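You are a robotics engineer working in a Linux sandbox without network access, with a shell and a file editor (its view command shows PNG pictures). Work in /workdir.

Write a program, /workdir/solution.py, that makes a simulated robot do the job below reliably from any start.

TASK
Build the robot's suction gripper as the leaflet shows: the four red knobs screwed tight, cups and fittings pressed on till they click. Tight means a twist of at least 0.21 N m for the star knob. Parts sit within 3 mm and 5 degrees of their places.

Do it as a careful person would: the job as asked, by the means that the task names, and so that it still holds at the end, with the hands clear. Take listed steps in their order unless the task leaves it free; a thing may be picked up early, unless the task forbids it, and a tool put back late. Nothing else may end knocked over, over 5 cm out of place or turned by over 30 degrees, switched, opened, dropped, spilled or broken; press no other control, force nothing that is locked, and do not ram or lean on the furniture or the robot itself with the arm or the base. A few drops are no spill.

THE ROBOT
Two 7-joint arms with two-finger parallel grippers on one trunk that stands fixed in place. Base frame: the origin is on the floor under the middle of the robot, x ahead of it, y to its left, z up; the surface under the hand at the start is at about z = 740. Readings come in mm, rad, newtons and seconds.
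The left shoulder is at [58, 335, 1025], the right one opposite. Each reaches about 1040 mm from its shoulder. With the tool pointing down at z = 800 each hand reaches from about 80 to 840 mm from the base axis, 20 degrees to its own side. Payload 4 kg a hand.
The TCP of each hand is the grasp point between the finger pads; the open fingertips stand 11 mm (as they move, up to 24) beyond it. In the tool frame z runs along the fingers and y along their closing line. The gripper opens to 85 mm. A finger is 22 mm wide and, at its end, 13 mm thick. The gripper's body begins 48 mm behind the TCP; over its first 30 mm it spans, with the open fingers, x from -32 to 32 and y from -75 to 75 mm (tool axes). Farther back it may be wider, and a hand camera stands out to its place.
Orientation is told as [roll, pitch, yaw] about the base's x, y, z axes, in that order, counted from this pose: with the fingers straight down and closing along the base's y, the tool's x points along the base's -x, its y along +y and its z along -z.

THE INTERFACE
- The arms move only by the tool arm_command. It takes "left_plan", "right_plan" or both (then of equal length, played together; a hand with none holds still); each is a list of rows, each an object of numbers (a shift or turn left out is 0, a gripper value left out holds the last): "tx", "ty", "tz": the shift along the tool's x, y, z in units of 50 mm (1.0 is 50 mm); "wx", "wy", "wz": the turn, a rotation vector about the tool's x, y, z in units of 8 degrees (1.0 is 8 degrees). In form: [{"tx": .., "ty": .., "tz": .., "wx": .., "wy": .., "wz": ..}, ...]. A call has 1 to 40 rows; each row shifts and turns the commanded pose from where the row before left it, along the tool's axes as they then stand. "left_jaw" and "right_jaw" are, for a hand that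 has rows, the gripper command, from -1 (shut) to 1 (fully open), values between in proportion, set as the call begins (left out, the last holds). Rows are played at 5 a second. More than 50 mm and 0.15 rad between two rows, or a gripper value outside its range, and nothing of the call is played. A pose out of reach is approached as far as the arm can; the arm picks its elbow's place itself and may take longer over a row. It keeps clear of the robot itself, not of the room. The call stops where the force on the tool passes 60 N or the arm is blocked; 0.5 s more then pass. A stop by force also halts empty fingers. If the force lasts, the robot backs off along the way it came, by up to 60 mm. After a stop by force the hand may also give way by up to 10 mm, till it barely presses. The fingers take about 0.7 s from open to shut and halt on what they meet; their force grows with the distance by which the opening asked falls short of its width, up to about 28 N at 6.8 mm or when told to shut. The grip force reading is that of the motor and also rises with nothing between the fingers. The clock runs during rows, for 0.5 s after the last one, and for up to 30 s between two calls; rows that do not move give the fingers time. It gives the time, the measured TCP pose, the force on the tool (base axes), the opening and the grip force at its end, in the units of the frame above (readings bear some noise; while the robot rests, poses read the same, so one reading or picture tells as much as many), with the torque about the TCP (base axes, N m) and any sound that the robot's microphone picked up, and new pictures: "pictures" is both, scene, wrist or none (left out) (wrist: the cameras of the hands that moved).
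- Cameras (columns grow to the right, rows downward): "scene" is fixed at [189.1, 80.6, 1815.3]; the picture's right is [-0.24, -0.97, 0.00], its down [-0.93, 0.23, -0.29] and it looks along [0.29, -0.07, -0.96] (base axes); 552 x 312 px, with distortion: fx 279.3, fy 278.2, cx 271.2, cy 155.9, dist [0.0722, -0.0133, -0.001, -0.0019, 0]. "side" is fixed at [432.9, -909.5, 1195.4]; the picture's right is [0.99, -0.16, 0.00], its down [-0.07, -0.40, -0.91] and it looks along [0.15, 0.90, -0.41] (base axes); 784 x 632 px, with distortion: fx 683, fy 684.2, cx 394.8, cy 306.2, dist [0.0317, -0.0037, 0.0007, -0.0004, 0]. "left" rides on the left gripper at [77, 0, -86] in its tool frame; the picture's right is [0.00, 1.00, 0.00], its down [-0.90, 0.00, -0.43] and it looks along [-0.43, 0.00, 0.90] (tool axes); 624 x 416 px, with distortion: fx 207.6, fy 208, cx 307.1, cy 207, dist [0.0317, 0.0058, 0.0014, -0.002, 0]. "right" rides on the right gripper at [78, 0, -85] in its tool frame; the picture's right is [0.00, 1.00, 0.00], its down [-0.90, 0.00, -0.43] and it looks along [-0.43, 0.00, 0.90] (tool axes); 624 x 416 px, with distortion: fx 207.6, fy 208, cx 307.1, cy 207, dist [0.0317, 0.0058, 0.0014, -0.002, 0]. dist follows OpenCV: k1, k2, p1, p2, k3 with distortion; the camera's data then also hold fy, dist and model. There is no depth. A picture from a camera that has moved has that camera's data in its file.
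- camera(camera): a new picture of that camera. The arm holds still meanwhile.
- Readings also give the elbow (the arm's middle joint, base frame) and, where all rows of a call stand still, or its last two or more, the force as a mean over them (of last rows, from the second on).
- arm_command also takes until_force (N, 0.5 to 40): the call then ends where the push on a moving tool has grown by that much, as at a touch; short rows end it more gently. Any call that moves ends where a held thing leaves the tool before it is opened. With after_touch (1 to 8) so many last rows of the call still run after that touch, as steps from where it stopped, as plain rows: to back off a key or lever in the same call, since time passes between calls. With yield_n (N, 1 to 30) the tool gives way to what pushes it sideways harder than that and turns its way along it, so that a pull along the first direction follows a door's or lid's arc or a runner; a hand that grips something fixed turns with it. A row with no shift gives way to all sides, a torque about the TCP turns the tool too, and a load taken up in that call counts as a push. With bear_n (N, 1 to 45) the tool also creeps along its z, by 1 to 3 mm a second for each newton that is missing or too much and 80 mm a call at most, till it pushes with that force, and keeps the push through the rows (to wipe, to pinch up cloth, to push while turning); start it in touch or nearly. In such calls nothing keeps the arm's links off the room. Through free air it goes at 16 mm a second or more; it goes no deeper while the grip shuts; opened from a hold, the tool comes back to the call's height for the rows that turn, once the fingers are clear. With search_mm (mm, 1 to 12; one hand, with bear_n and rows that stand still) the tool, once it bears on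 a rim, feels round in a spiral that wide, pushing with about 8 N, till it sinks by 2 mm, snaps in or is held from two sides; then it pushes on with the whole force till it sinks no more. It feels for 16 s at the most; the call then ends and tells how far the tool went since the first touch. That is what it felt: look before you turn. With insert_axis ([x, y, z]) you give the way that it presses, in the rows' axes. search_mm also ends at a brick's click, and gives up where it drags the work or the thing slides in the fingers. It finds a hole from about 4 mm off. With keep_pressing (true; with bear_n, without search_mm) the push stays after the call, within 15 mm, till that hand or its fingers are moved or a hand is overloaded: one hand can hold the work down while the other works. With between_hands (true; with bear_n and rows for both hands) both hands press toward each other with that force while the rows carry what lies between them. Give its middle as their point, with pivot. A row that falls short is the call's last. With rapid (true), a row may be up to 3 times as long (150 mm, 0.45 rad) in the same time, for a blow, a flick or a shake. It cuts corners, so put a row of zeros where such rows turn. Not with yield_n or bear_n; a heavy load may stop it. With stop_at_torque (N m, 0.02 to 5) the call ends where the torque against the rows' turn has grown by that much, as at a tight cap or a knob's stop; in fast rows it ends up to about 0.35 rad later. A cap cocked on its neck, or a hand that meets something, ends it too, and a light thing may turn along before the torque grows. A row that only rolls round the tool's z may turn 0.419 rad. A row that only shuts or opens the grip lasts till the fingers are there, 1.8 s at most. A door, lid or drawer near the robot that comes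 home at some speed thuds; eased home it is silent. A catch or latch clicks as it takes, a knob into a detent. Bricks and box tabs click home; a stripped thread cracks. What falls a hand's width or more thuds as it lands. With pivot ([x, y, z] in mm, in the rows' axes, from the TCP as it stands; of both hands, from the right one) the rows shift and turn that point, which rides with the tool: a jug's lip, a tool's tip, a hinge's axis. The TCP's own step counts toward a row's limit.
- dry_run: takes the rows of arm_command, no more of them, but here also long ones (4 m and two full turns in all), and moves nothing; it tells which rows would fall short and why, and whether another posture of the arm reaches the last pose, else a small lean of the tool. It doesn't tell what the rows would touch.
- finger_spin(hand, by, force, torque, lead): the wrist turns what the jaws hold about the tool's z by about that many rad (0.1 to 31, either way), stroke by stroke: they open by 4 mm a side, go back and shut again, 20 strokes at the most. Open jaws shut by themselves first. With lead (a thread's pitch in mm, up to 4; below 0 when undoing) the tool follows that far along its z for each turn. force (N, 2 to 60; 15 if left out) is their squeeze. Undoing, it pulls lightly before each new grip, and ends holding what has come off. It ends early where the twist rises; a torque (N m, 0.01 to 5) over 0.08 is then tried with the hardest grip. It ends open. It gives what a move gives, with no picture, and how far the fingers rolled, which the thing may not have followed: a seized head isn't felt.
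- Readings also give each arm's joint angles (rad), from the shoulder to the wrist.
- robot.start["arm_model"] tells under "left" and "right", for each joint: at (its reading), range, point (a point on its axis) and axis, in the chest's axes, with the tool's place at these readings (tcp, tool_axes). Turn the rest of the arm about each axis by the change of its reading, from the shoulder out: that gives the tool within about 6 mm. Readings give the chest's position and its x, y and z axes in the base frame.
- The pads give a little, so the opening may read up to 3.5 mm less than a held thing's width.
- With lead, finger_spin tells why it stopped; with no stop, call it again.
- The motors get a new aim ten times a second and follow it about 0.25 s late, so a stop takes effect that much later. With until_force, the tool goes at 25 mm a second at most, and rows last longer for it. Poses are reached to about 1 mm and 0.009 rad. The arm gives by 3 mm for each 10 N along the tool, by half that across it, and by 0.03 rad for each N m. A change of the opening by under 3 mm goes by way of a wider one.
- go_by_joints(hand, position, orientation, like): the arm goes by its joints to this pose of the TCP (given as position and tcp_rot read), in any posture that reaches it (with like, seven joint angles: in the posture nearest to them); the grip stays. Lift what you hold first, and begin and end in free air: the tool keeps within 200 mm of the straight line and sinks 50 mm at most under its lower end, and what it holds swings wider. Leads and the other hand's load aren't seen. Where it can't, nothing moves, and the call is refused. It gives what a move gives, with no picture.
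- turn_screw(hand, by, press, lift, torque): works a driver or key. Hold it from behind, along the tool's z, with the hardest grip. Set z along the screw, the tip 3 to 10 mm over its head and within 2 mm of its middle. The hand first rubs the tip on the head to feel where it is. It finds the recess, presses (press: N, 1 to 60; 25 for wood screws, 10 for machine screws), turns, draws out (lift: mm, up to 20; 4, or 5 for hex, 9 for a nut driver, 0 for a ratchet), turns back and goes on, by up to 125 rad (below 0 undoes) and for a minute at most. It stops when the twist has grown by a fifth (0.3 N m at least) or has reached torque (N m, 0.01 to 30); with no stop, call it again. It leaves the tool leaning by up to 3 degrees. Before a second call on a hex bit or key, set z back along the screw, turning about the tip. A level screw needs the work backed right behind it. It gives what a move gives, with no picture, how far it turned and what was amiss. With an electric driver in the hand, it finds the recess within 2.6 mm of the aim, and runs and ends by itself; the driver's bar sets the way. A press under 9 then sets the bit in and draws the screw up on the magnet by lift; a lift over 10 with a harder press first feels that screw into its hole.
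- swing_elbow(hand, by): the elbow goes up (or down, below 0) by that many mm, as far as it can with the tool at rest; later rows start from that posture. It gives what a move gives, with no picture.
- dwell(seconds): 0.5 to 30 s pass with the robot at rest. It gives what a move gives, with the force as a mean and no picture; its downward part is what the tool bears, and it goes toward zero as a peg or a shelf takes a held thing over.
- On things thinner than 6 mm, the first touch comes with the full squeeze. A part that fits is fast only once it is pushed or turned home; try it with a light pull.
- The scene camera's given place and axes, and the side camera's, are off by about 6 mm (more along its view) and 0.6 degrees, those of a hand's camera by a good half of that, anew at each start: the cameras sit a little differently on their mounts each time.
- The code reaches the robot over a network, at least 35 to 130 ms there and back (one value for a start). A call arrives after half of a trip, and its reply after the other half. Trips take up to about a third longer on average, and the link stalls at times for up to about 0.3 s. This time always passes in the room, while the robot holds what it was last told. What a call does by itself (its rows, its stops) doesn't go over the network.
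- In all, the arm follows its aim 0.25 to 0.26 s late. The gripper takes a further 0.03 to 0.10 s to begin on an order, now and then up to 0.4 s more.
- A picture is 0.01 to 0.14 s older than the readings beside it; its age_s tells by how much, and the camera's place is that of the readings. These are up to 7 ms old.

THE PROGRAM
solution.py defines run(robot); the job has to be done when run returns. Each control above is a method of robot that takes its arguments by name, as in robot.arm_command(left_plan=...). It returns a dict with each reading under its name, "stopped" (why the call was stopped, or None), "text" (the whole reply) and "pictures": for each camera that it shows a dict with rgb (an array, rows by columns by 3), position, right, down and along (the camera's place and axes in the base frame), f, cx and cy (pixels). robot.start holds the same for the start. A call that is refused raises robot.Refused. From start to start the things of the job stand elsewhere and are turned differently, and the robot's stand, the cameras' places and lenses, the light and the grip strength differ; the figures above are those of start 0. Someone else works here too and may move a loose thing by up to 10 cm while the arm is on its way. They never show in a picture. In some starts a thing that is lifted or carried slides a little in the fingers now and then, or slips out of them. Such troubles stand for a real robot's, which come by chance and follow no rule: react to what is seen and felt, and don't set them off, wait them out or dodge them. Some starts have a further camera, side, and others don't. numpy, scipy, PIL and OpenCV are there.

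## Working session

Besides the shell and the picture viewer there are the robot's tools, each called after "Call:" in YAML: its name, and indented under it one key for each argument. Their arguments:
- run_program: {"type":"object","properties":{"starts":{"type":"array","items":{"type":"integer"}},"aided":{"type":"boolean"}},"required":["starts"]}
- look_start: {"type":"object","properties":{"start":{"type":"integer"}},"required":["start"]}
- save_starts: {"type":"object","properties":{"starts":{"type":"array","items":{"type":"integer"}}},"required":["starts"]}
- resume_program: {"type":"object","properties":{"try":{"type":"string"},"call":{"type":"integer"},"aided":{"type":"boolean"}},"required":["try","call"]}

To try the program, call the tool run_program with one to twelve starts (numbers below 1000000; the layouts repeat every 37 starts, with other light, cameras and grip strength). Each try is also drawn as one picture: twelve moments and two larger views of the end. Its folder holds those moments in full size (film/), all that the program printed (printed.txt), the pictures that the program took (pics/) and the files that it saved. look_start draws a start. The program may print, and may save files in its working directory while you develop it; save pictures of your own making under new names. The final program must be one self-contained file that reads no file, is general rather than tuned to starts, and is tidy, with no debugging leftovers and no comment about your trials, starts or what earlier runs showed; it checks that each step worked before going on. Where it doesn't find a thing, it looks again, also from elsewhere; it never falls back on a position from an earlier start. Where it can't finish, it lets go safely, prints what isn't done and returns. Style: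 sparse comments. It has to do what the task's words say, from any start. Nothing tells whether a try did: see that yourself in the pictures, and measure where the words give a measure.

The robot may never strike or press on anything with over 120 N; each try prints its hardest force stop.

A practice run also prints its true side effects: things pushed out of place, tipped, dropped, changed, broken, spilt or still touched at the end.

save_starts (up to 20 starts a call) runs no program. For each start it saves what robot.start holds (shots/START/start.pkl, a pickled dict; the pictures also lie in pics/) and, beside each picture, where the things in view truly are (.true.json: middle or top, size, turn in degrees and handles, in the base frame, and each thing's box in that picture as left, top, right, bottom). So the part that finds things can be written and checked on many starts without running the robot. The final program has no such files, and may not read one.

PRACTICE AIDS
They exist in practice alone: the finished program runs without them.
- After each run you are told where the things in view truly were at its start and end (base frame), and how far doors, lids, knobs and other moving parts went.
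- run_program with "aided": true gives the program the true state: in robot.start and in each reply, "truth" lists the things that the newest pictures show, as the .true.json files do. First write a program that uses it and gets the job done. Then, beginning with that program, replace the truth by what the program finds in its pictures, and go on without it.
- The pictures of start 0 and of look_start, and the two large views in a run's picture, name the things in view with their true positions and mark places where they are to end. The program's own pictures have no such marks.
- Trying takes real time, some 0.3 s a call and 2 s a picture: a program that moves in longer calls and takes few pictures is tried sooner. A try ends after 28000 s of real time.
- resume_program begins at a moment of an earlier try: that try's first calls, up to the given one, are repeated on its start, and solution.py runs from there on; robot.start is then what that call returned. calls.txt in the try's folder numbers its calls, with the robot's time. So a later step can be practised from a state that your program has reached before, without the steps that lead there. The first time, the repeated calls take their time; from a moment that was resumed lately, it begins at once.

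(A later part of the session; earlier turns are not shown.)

View /workdir/v/scenes0.png

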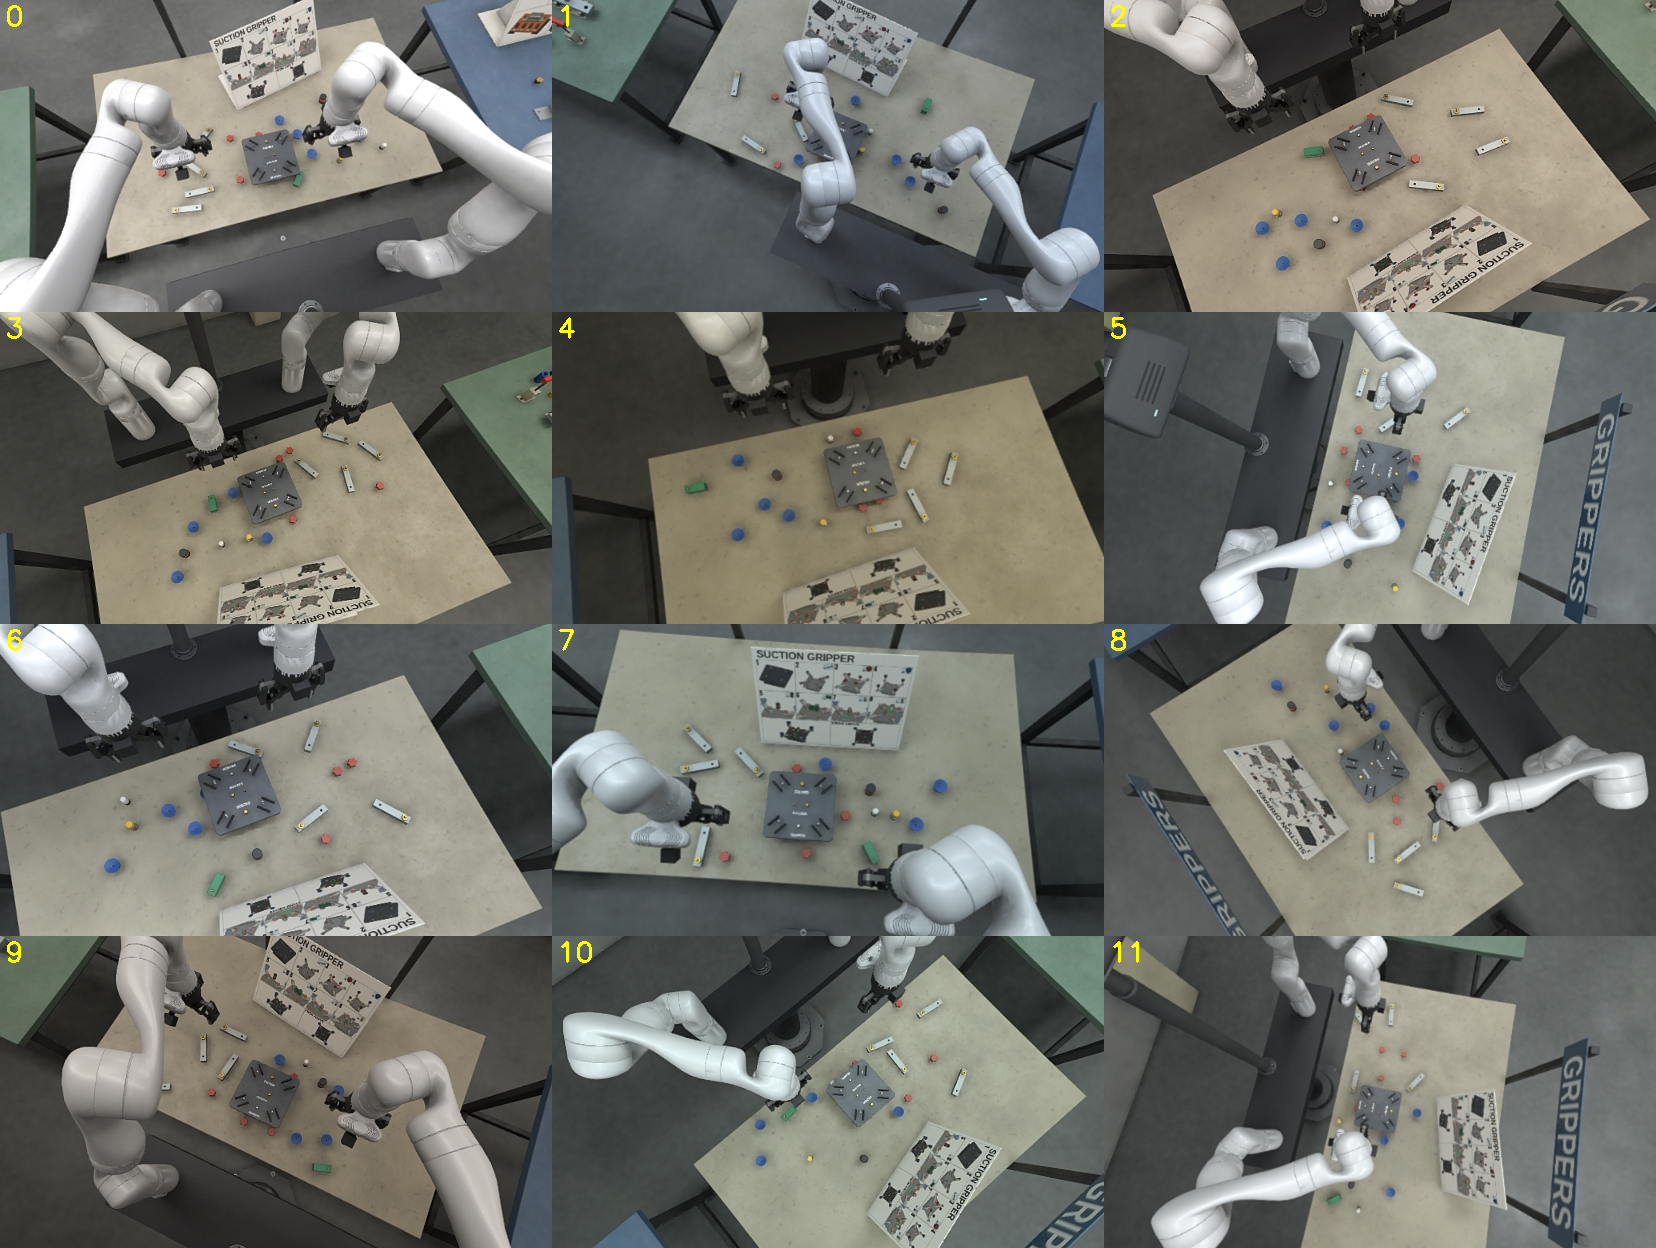

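View /workdir/v/a.png

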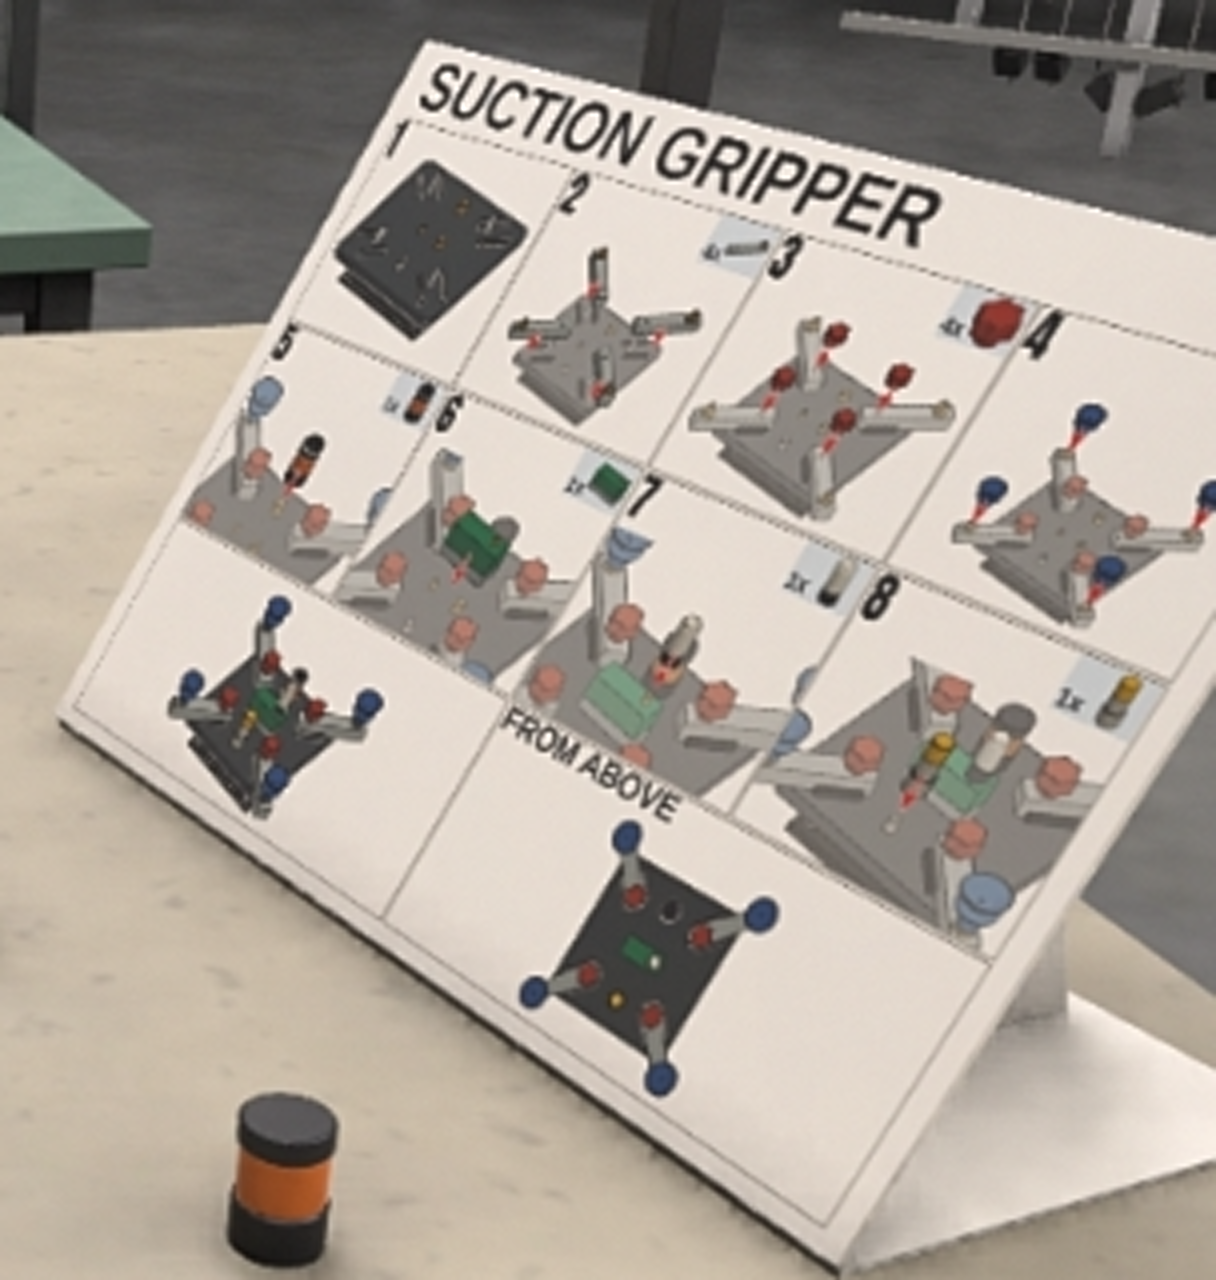

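View /workdir/v/b.png

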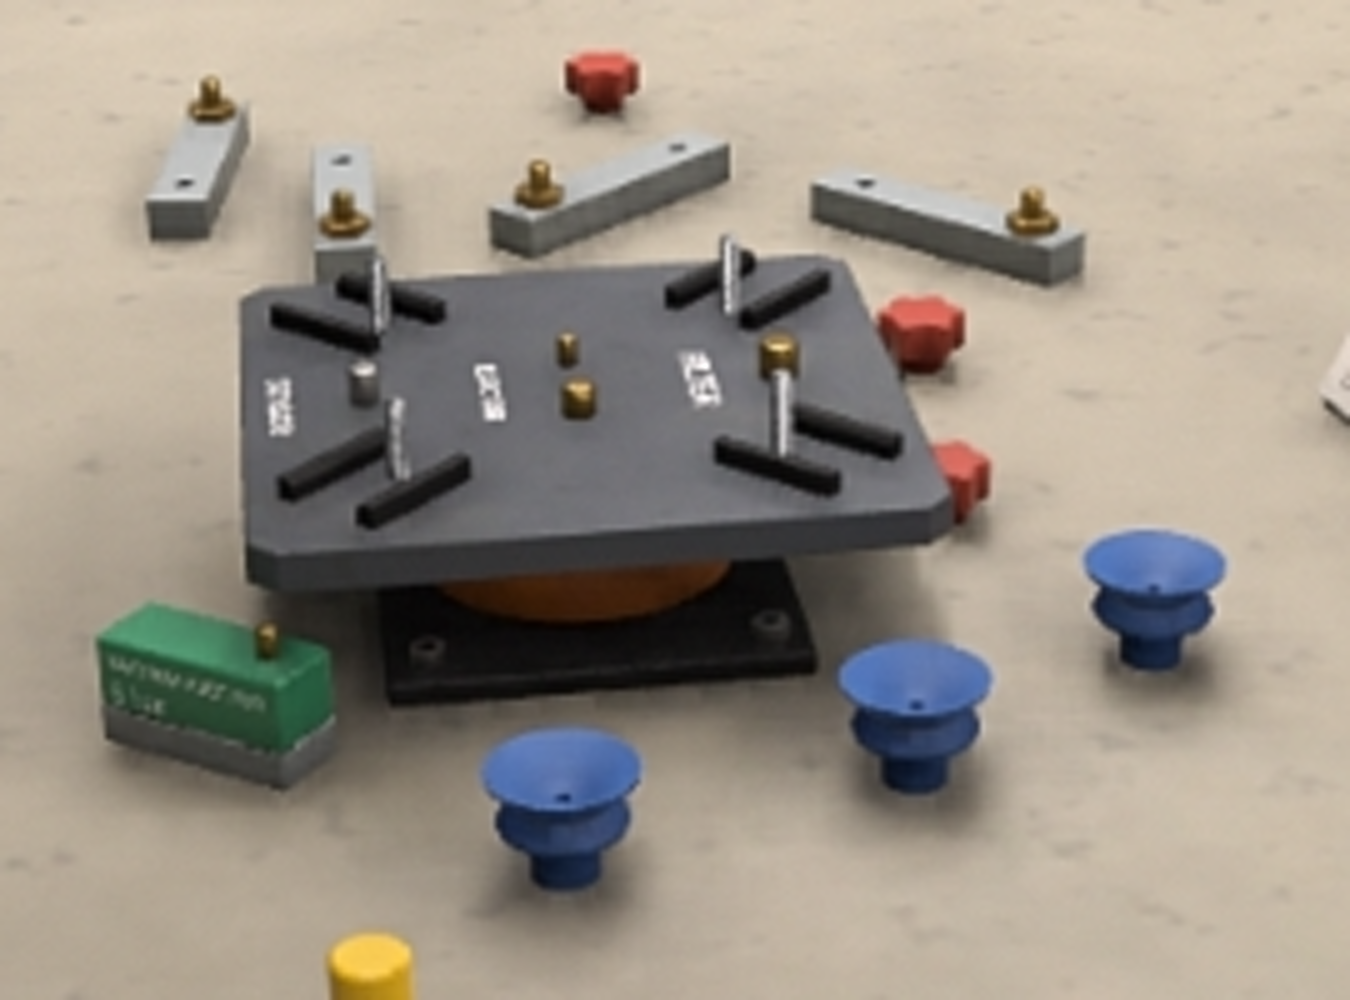

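View /workdir/v/scenes1.png

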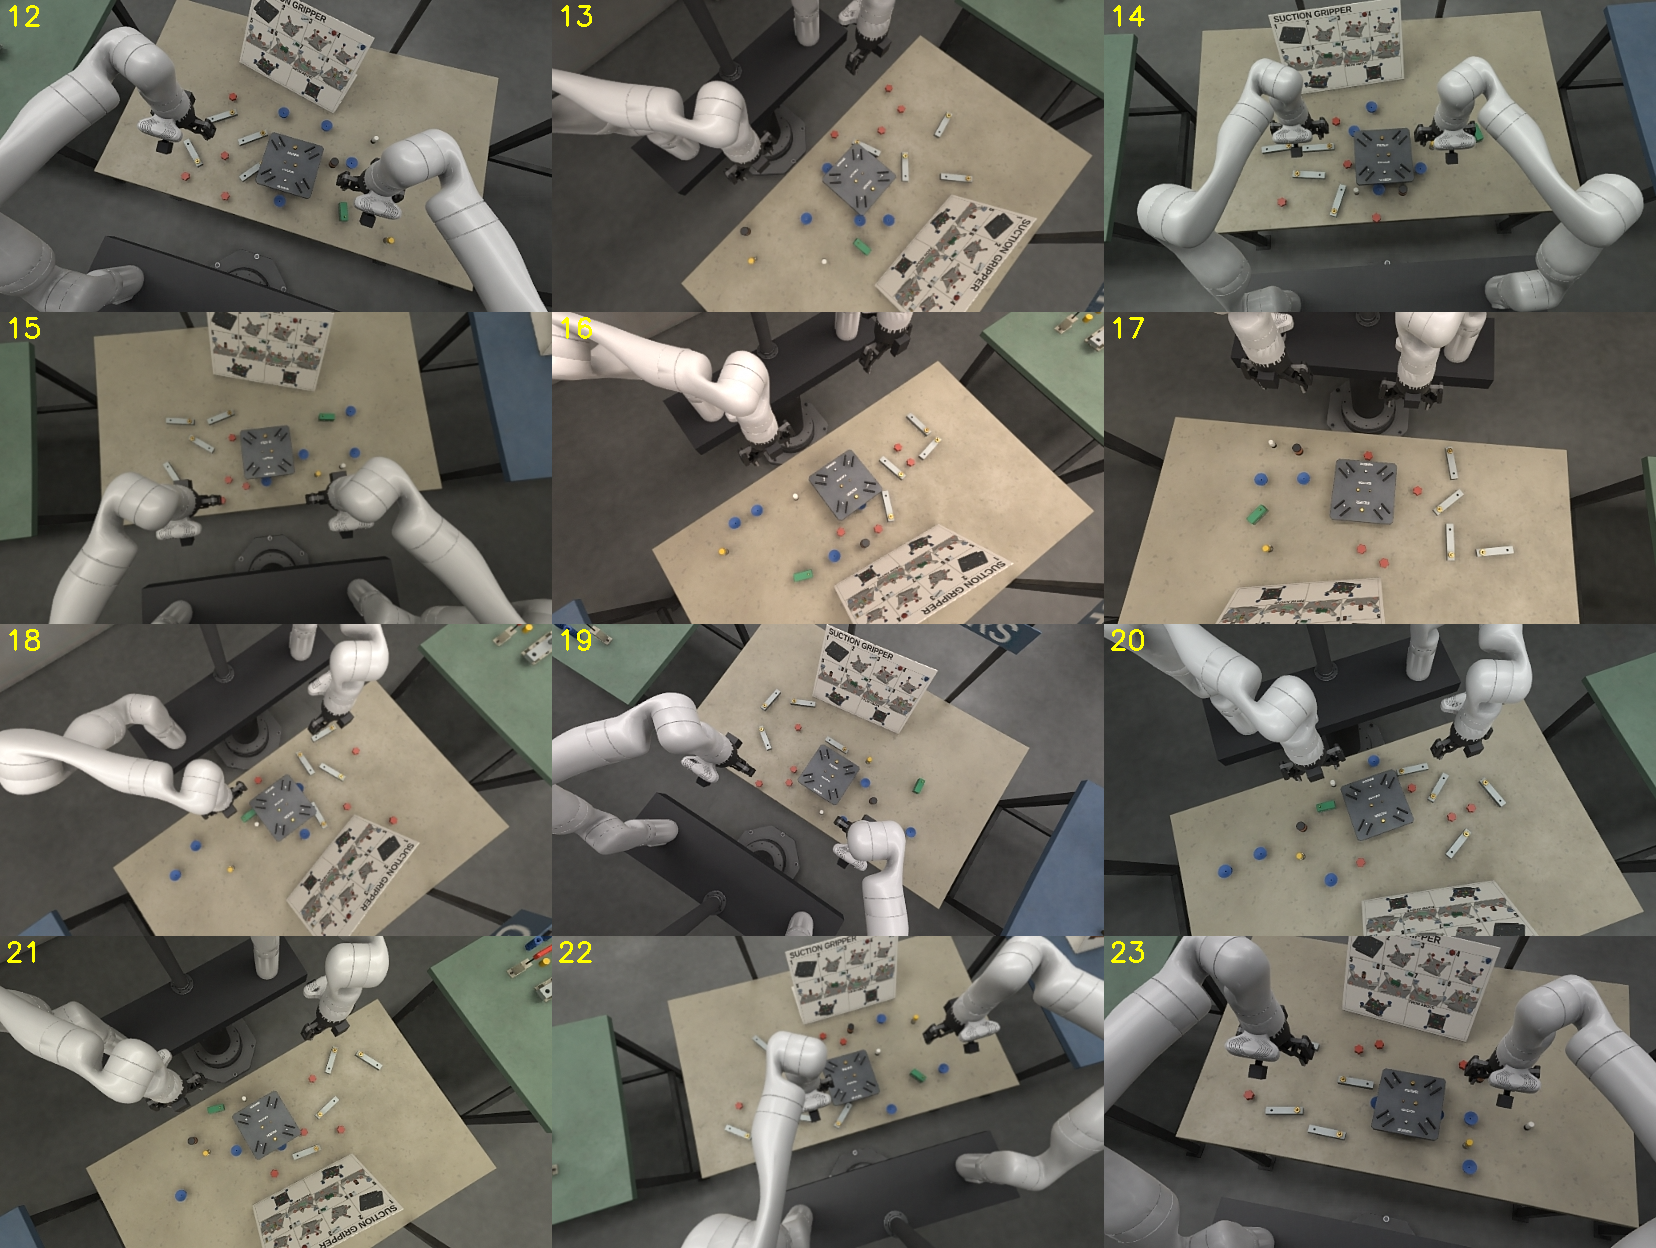

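View /workdir/v/scenes2.png

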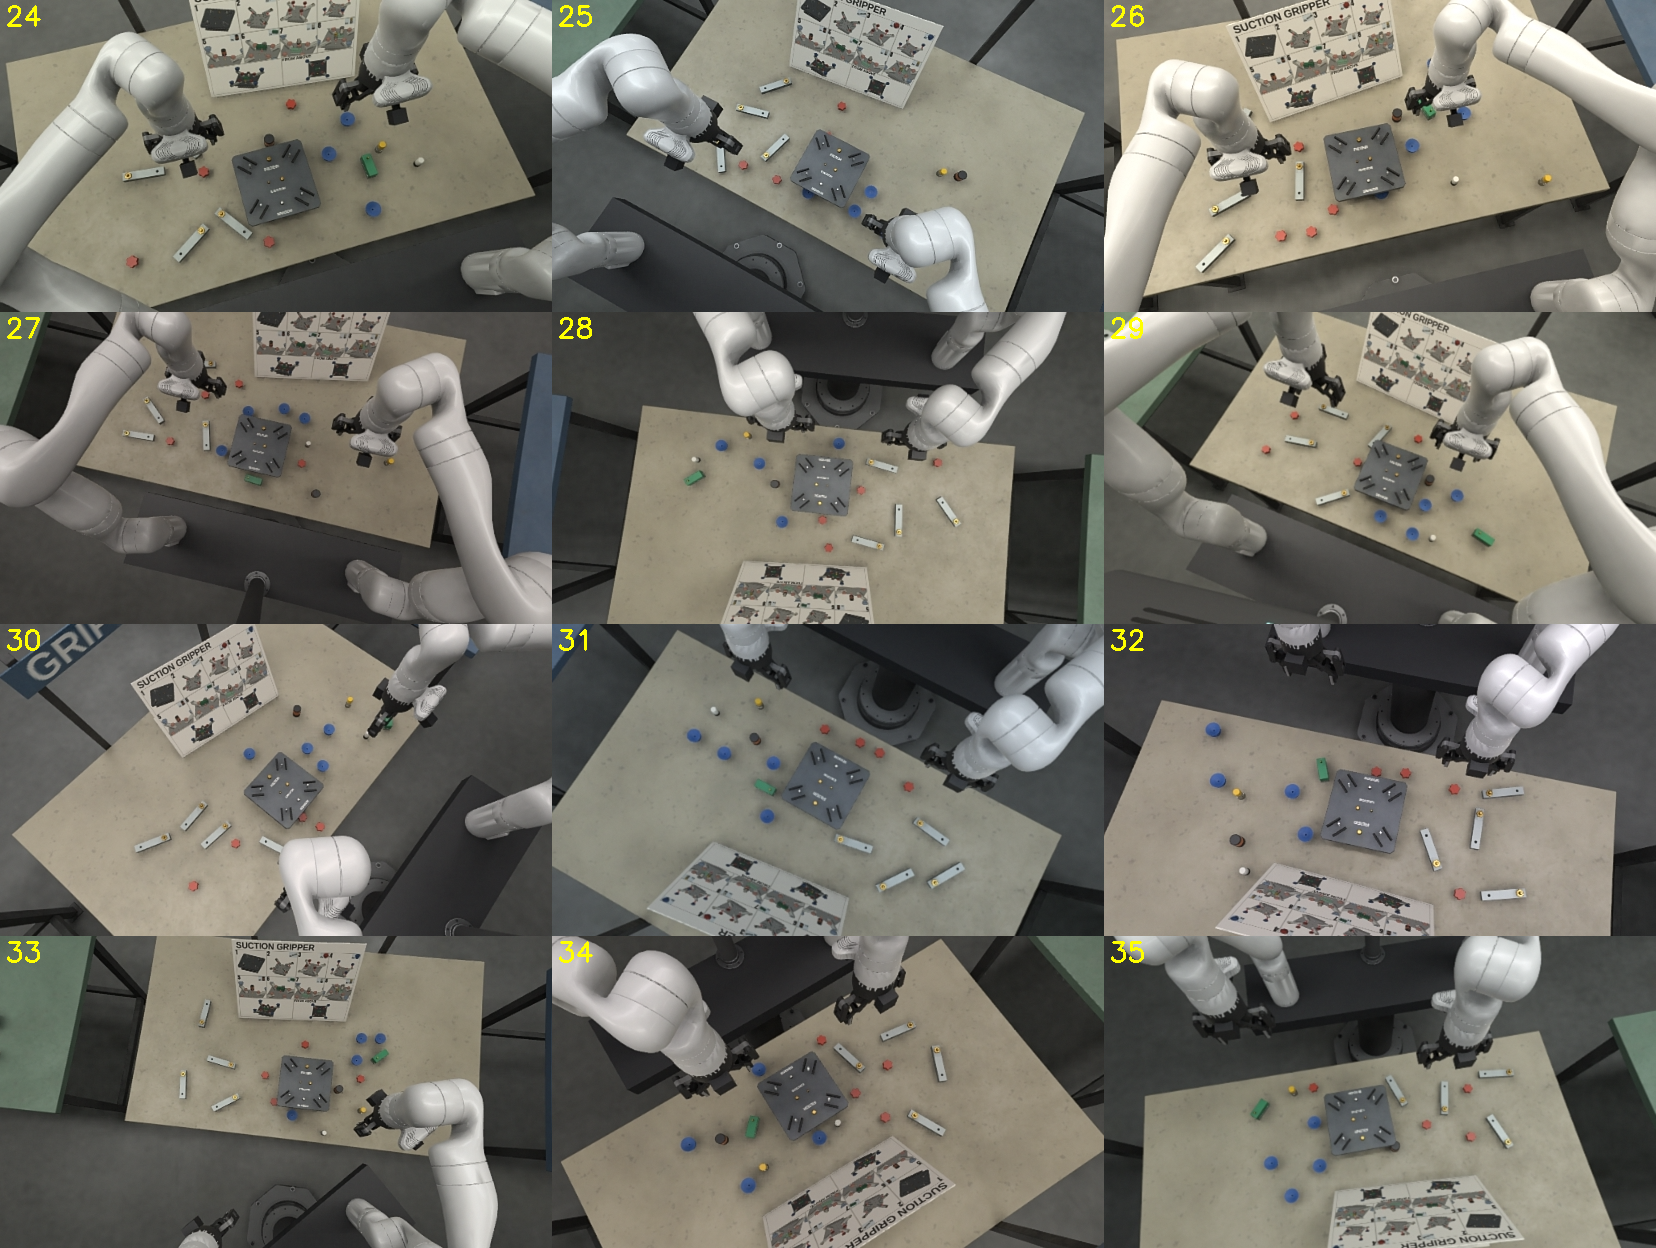

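```bash
cd /workdir; python3 -c "
import json,glob,collections
import numpy as np
al=collections.defaultdict(list)
for s in range(37):
    th={}
    for f in glob.glob(f'shots/{s}/pics/*.true.json'):
        for t in json.load(open(f))['things']:
            th[(t['name'],tuple(t['centre']))]=t
    print(s,len(th),sorted(set((t['foot_top_z'][0],t['tilt']) for t in th.values())), end='; ')
    for t in th.values(): al[t['name']].append(t['centre']+t['size'])
print()
for k,v in al.items():
    v=np.array(v);print(k,len(v),v.min(0),v.max(0))
"
```

```text
0 16 [(740.0, 0)]; 1 16 [(740.0, 0)]; 2 16 [(740.0, 0)]; 3 16 [(740.0, 0)]; 4 16 [(740.0, 0)]; 5 16 [(740.0, 0)]; 6 16 [(740.0, 0)]; 7 16 [(740.0, 0)]; 8 16 [(740.0, 0)]; 9 16 [(740.0, 0)]; 10 16 [(740.0, 0)]; 11 16 [(740.0, 0)]; 12 16 [(740.0, 0)]; 13 16 [(740.0, 0)]; 14 16 [(740.0, 0)]; 15 16 [(740.0, 0)]; 16 16 [(740.0, 0)]; 17 16 [(740.0, 0)]; 18 16 [(740.0, 0)]; 19 16 [(740.0, 0)]; 20 16 [(740.0, 0)]; 21 16 [(740.0, 0)]; 22 16 [(740.0, 0)]; 23 16 [(740.0, 0)]; 24 16 [(740.0, 0)]; 25 16 [(740.0, 0)]; 26 16 [(740.0, 0)]; 27 16 [(740.0, 0)]; 28 16 [(740.0, 0)]; 29 16 [(740.0, 0)]; 30 16 [(740.0, 0)]; 31 16 [(740.0, 0)]; 32 16 [(740.0, 0)]; 33 16 [(740.0, 0)]; 34 16 [(740.0, 0)]; 35 16 [(740.0, 0)]; 36 16 [(740.0, 0)]; 
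gripper boom 148 [ 265. -343.  755.  110.   22.   31.] [998. 879. 755. 110.  22.  31.]
star knob 148 [ 227. -648.  750.   28.   28.   20.] [854. 707. 750.  28.  28.  20.]
bellows cup 148 [ 260. -803.  755.   40.   40.   30.] [786. 506. 755.  40.  40.  30.]
vacuum filter 37 [ 292. -556.  761.   28.   28.   42.] [809.  83. 761.  28.  28.  42.]
vacuum ejector 37 [ 290. -760.  760.   60.   24.   41.] [779. 121. 760.  60.  24.  41.]
exhaust silencer 37 [ 247. -550.  759.   18.   18.   38.] [820. 289. 759.  18.  18.  38.]
panel sensor 37 [ 331. -571.  763.   21.   21.   47.] [803. 291. 763.  21.  21.  47.]
```

```bash
cd /workdir; cat > lib.py <<'EOF'
import pickle,cv2,json,glob,numpy as np
def load(s): return pickle.load(open(f'/workdir/shots/{s}/start.pkl','rb'))
def truth(s):
    th={}
    for f in glob.glob(f'/workdir/shots/{s}/pics/*.true.json'):
        for t in json.load(open(f))['things']:
            th[(t['name'],tuple(t['centre']))]=t
    return list(th.values())
def proj(p,P):
    P=np.asarray(P,float)-p['position']
    x=P@np.array(p['right']);y=P@np.array(p['down']);z=P@np.array(p['along'])
    x=x/z;y=y/z
    k1,k2,p1,p2,k3=p.get('dist',[0]*5)
    r2=x*x+y*y;g=1+k1*r2+k2*r2*r2+k3*r2**3
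    u=x*g+2*p1*x*y+p2*(r2+2*x*x);v=y*g+p1*(r2+2*y*y)+2*p2*x*y
    u=np.where((z>0)&(r2<4),u,1e3)
    return np.stack([p['f']*u+p['cx'],p.get('fy',p['f'])*v+p['cy']],-1)
def ortho(p,x0,x1,y0,y1,z,res):
    xs=np.arange(x1,x0,-res);ys=np.arange(y1,y0,-res)
    X,Y=np.meshgrid(xs,ys,indexing='ij')
    uv=proj(p,np.stack([X,Y,np.full_like(X,z,dtype=float)],-1)).astype(np.float32)
    return cv2.remap(p['rgb'],uv[...,0],uv[...,1],cv2.INTER_CUBIC)[:,:,::-1].copy()
def loadpic(path):
    d=json.load(open(path.replace('.png','.json')))
    d={k:(np.array(v) if isinstance(v,list) else v) for k,v in d.items()}
    d['rgb']=cv2.imread(path)[:,:,::-1].copy()
    return d
EOF
python3 -c "
from lib import *
ims=[]
for s in range(37):
    d=load(s)
    im=ortho(d['pictures']['scene'],0,1200,-950,950,750,4.)
    for t in truth(s):
        c=t['centre']; cv2.circle(im,(int((950-c[1])/4),int((1200-c[0])/4)),2,(0,255,255) if 'boom' not in t['name'] else (255,0,255),-1)
    cv2.putText(im,str(s),(5,25),0,0.9,(0,255,255),2)
    ims.append(im)
while len(ims)<40: ims.append(im*0)
for k in range(2):
    a=ims[k*20:k*20+20]
    cv2.imwrite(f'v/or{k}.png',np.vstack([np.hstack(a[i*4:i*4+4]) for i in range(5)]))
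"
```

```text
(no output)
```

View /workdir/v/or0.png

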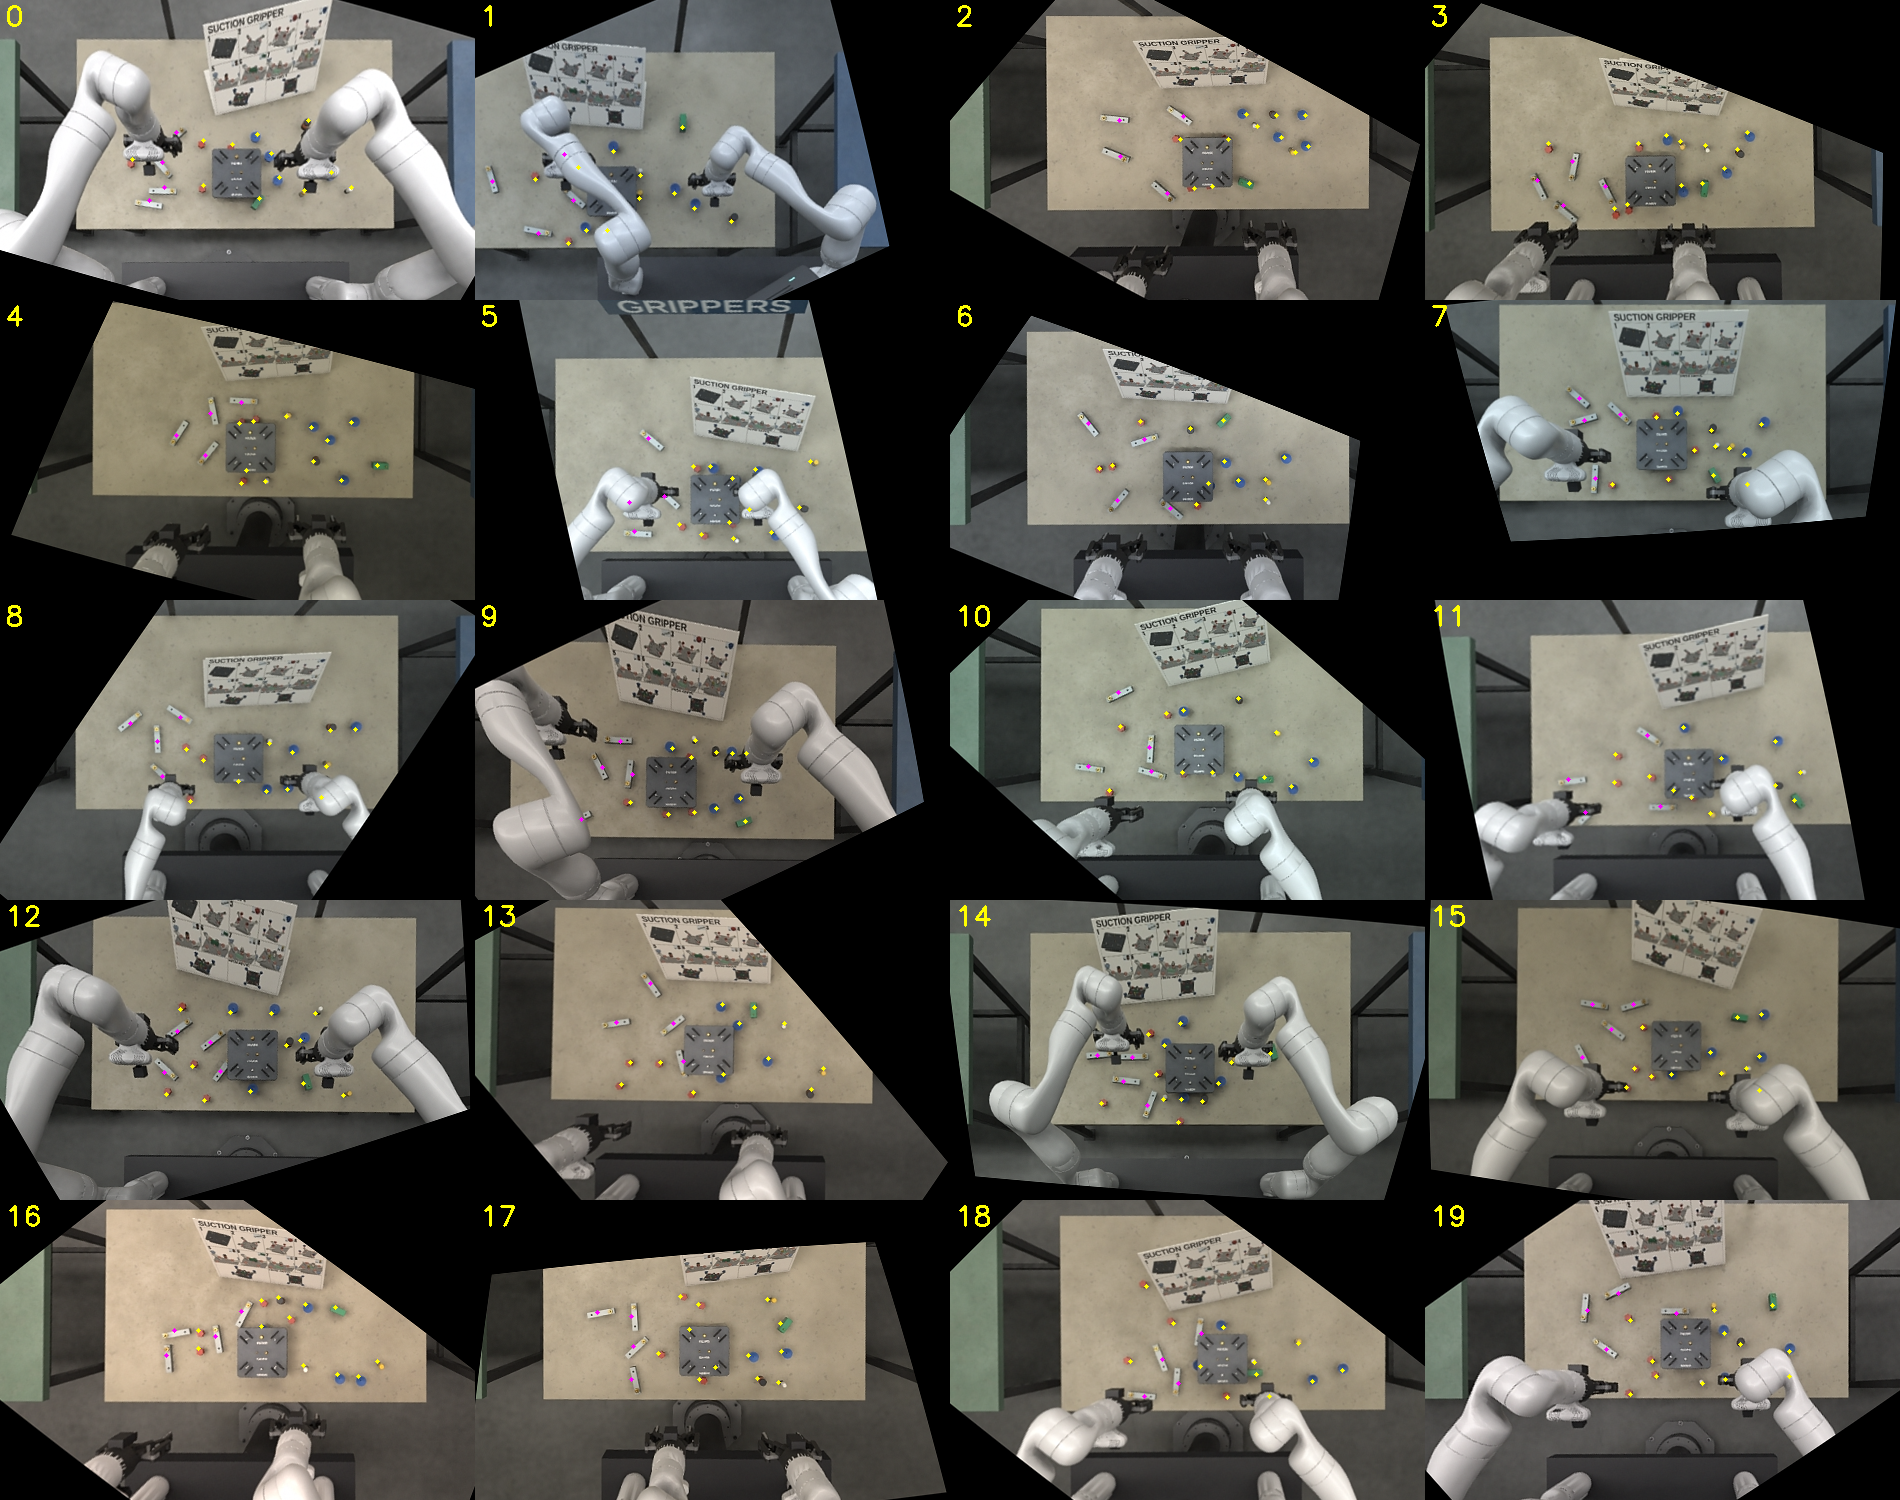

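View /workdir/v/or1.png

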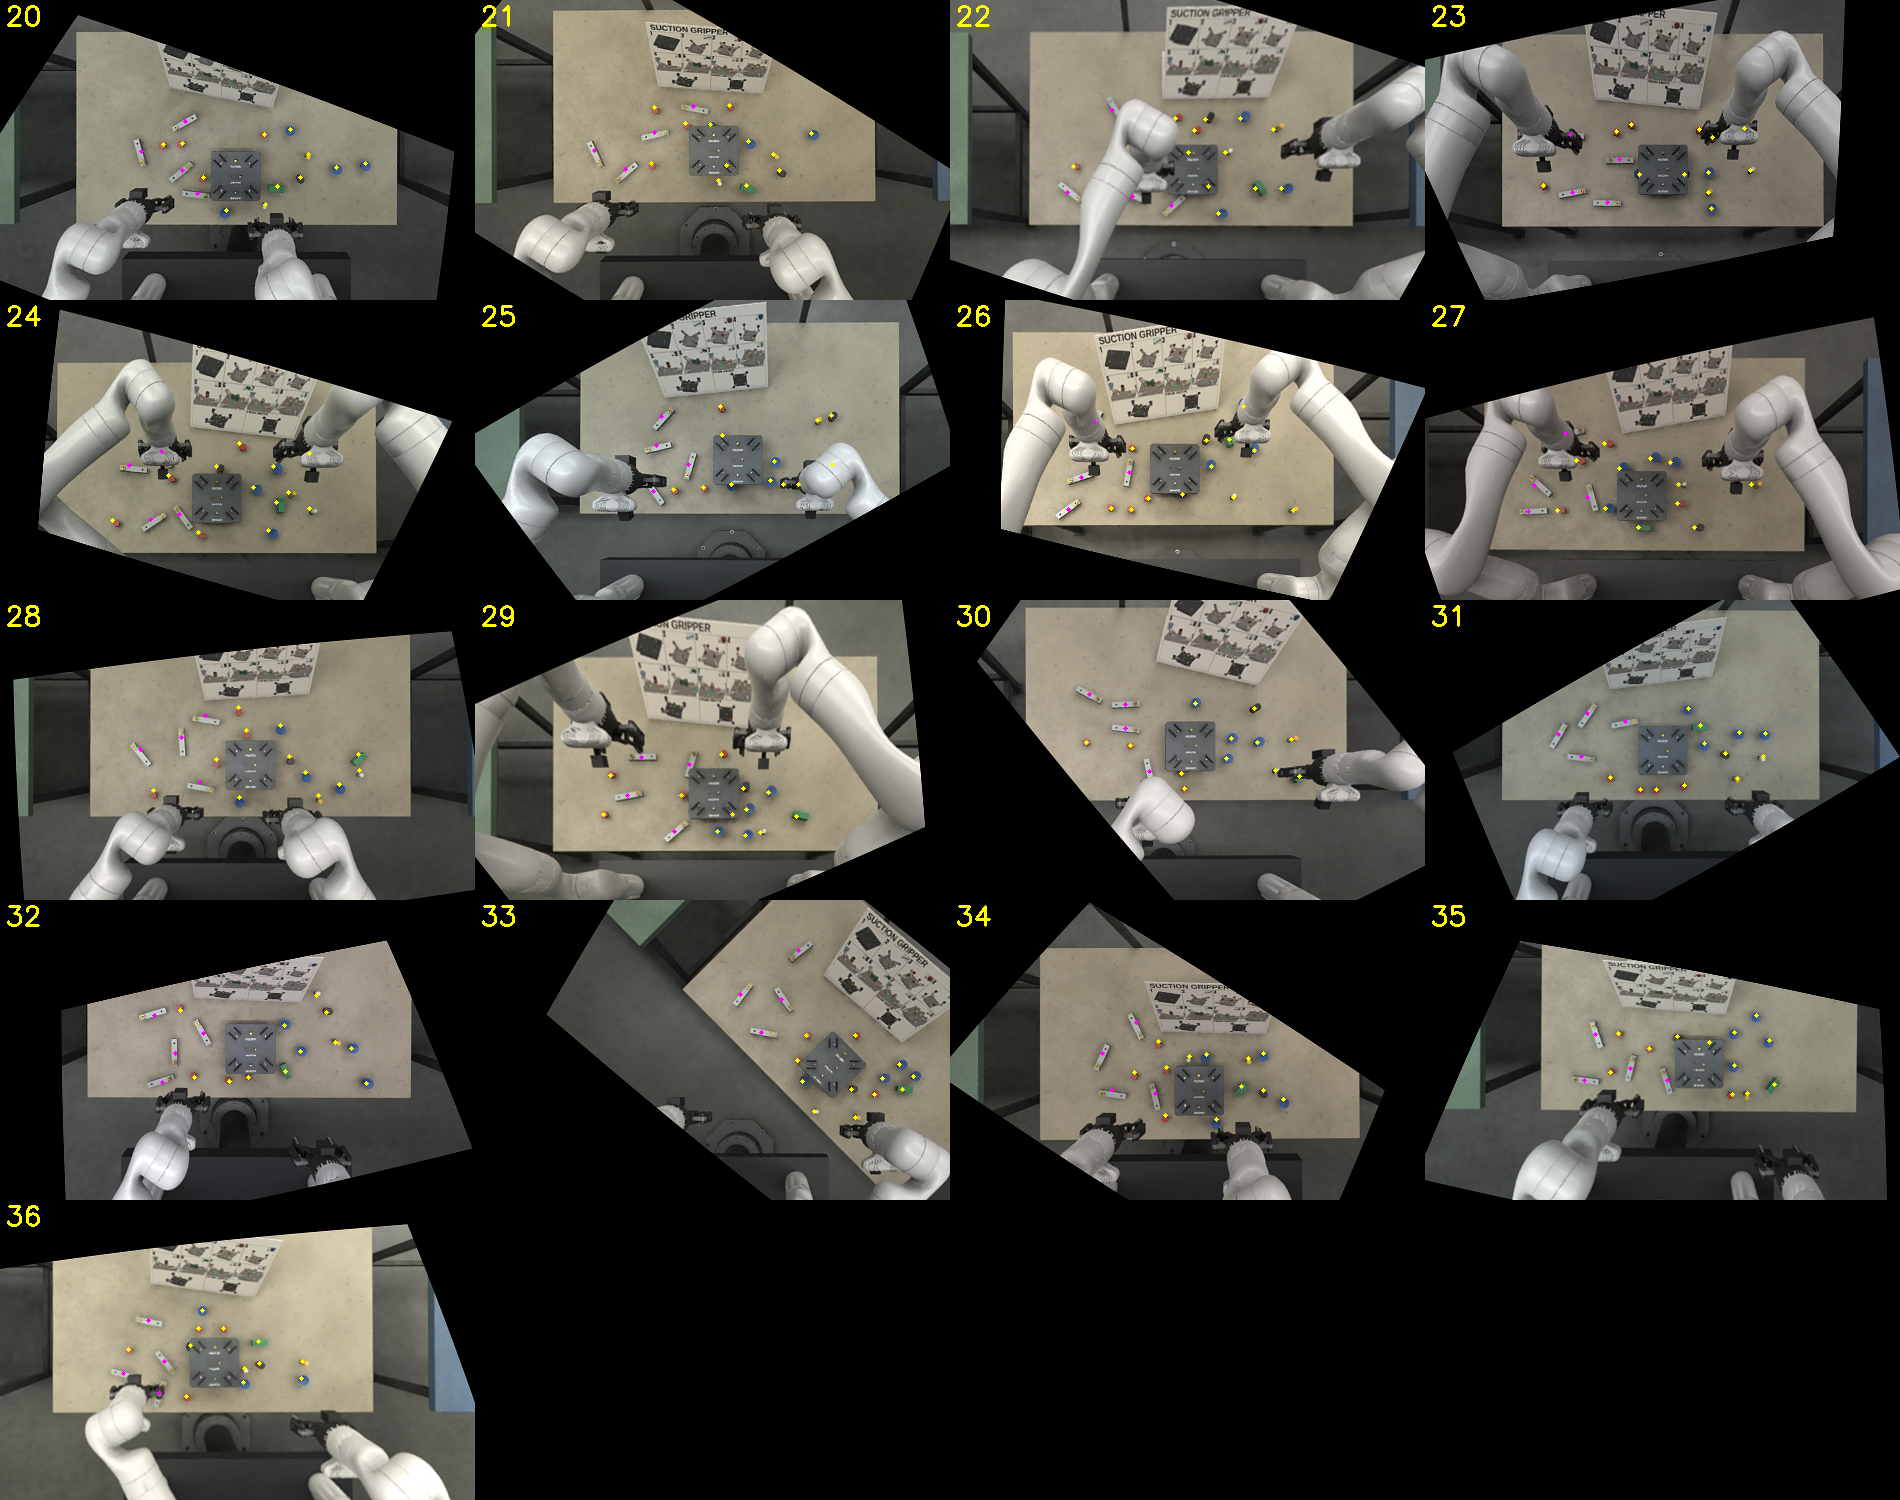

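```bash
cd /workdir; cat > base.py <<'EOF'
import numpy as np, cv2, pickle
from scipy.spatial.transform import Rotation as Rot
R0=np.diag([-1.,1.,-1.])
def rpy(r,p,y): return Rot.from_euler('xyz',[r,p,y]).as_matrix()@R0
class Bot:
    def __init__(s,robot):
        s.r=robot; s.last=robot.start; s.n=0; s.log=[]
    def pose(s,h):
        return np.array(s.last[h+'_position'],float), rpy(*s.last[h+'_tcp_rot'])
    def rows(s,h,p,R,step=45,turn=0.13,n=None):
        p0,Ra=s.pose(h); p=np.array(p,float)
        rv=Rot.from_matrix(Ra.T@R).as_rotvec()
        n=n or max(1,int(np.ceil(max(np.linalg.norm(p-p0)/step,np.linalg.norm(rv)/turn))))
        out=[]
        for i in range(n):
            Ri=Ra@Rot.from_rotvec(rv*i/n).as_matrix()
            t=Ri.T@(p-p0)/n/50; w=np.degrees(rv/n)/8
            out.append(dict(zip(('tx','ty','tz','wx','wy','wz'),map(float,[*t,*w]))))
        return out
    def cmd(s,h,rows,jaw=None,**kw):
        kw[h+'_plan']=rows
        if jaw is not None: kw[h+'_jaw']=jaw
        s.last=s.r.arm_command(**kw); s.show(h); return s.last
    def show(s,h):
        L=s.last
        print(h,'t',L['time'],'p',L[h+'_position'],'r',L[h+'_tcp_rot'],'F',L[h+'_contact_force'],'T',L[h+'_torque'],'w',L[h+'_grip_width'],'g',L[h+'_grasp_force'],'stop',L['stopped'])
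        for l in L['text'].split('\n'):
            if not l.startswith(('left_','right_','time','chest')): print('    |',l)
    def go(s,h,p,R=None,step=45,jaw=None,turn=0.13,**kw):
        if R is None: R=s.pose(h)[1]
        print('  goal',np.round(p,1))
        return s.cmd(h,s.rows(h,p,R,step,turn),jaw,**kw)
    def pic(s,cam,name=None):
        r=s.r.camera(camera=cam); p=r['pictures'][cam]
        p=dict(p); p['state']={k:v for k,v in s.last.items() if k not in('pictures','text','arm_model')}
        p['truth']=r.get('truth')
        pickle.dump(p,open(f'p{s.n:03d}.pkl' if name is None else name+'.pkl','wb')); s.n+=1
        return p
EOF
cat base.py > solution.py; cat >> solution.py <<'EOF'
def run(robot):
    b=Bot(robot)
    print(robot.start.get('truth'))
    b.go('right',[600,-110,1000],rpy(0,-0.6,0)); b.pic('right')
    b.go('right',[680,-110,950],rpy(0,-0.6,0)); b.pic('right')
    b.go('right',[680,-210,950],rpy(0,-0.6,0)); b.pic('right')
    b.go('right',[690,-30,950],rpy(0,-0.6,0)); b.pic('right')
    b.go('right',[690,-120,880],rpy(0,-0.6,0)); b.pic('right')
    b.go('right',[520,0,950],rpy(0,0,0)); b.pic('right')
    b.go('right',[540,0,870],rpy(0,0,0)); 
    r=robot.camera(camera='right'); print(r.keys()); print(r['text'])
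    b.pic('right')
    b.cmd('right',[{}]*3);b.pic('right')
    b.go('right',[540,0,870],rpy(0,0,1.57));b.pic('right')
    b.go('right',[540,0,870],rpy(0,0,-1.57));b.pic('right')
    b.go('right',[540,0,870],rpy(0,0,0),jaw=-1);b.pic('right')
    b.go('right',[490,-166,820],rpy(0,0,0),jaw=1);b.pic('right')
    b.go('right',[440,-269,820],rpy(0,0,0),jaw=0);b.pic('right'); b.pic('side')
    b.go('right',[405,-87,850],rpy(0,0,0),jaw=0);b.pic('right')
    b.go('left',[451,294,820],rpy(0,0,0),jaw=1);b.pic('left')
    b.go('left',[561,422,800],rpy(0,0,0),jaw=0);b.pic('left')
    print(robot.dry_run(left_plan=b.rows('left',[500,-400,800],rpy(0,0,0)))['text'])
    print(robot.dry_run(left_plan=b.rows('left',[500,0,800],rpy(0,0,3.1)))['text'])
    r=robot.dry_run(left_plan=b.rows('left',[500,0,800],rpy(0,0,-3.1)));print(r)
EOF
```

```text
(no output)
```

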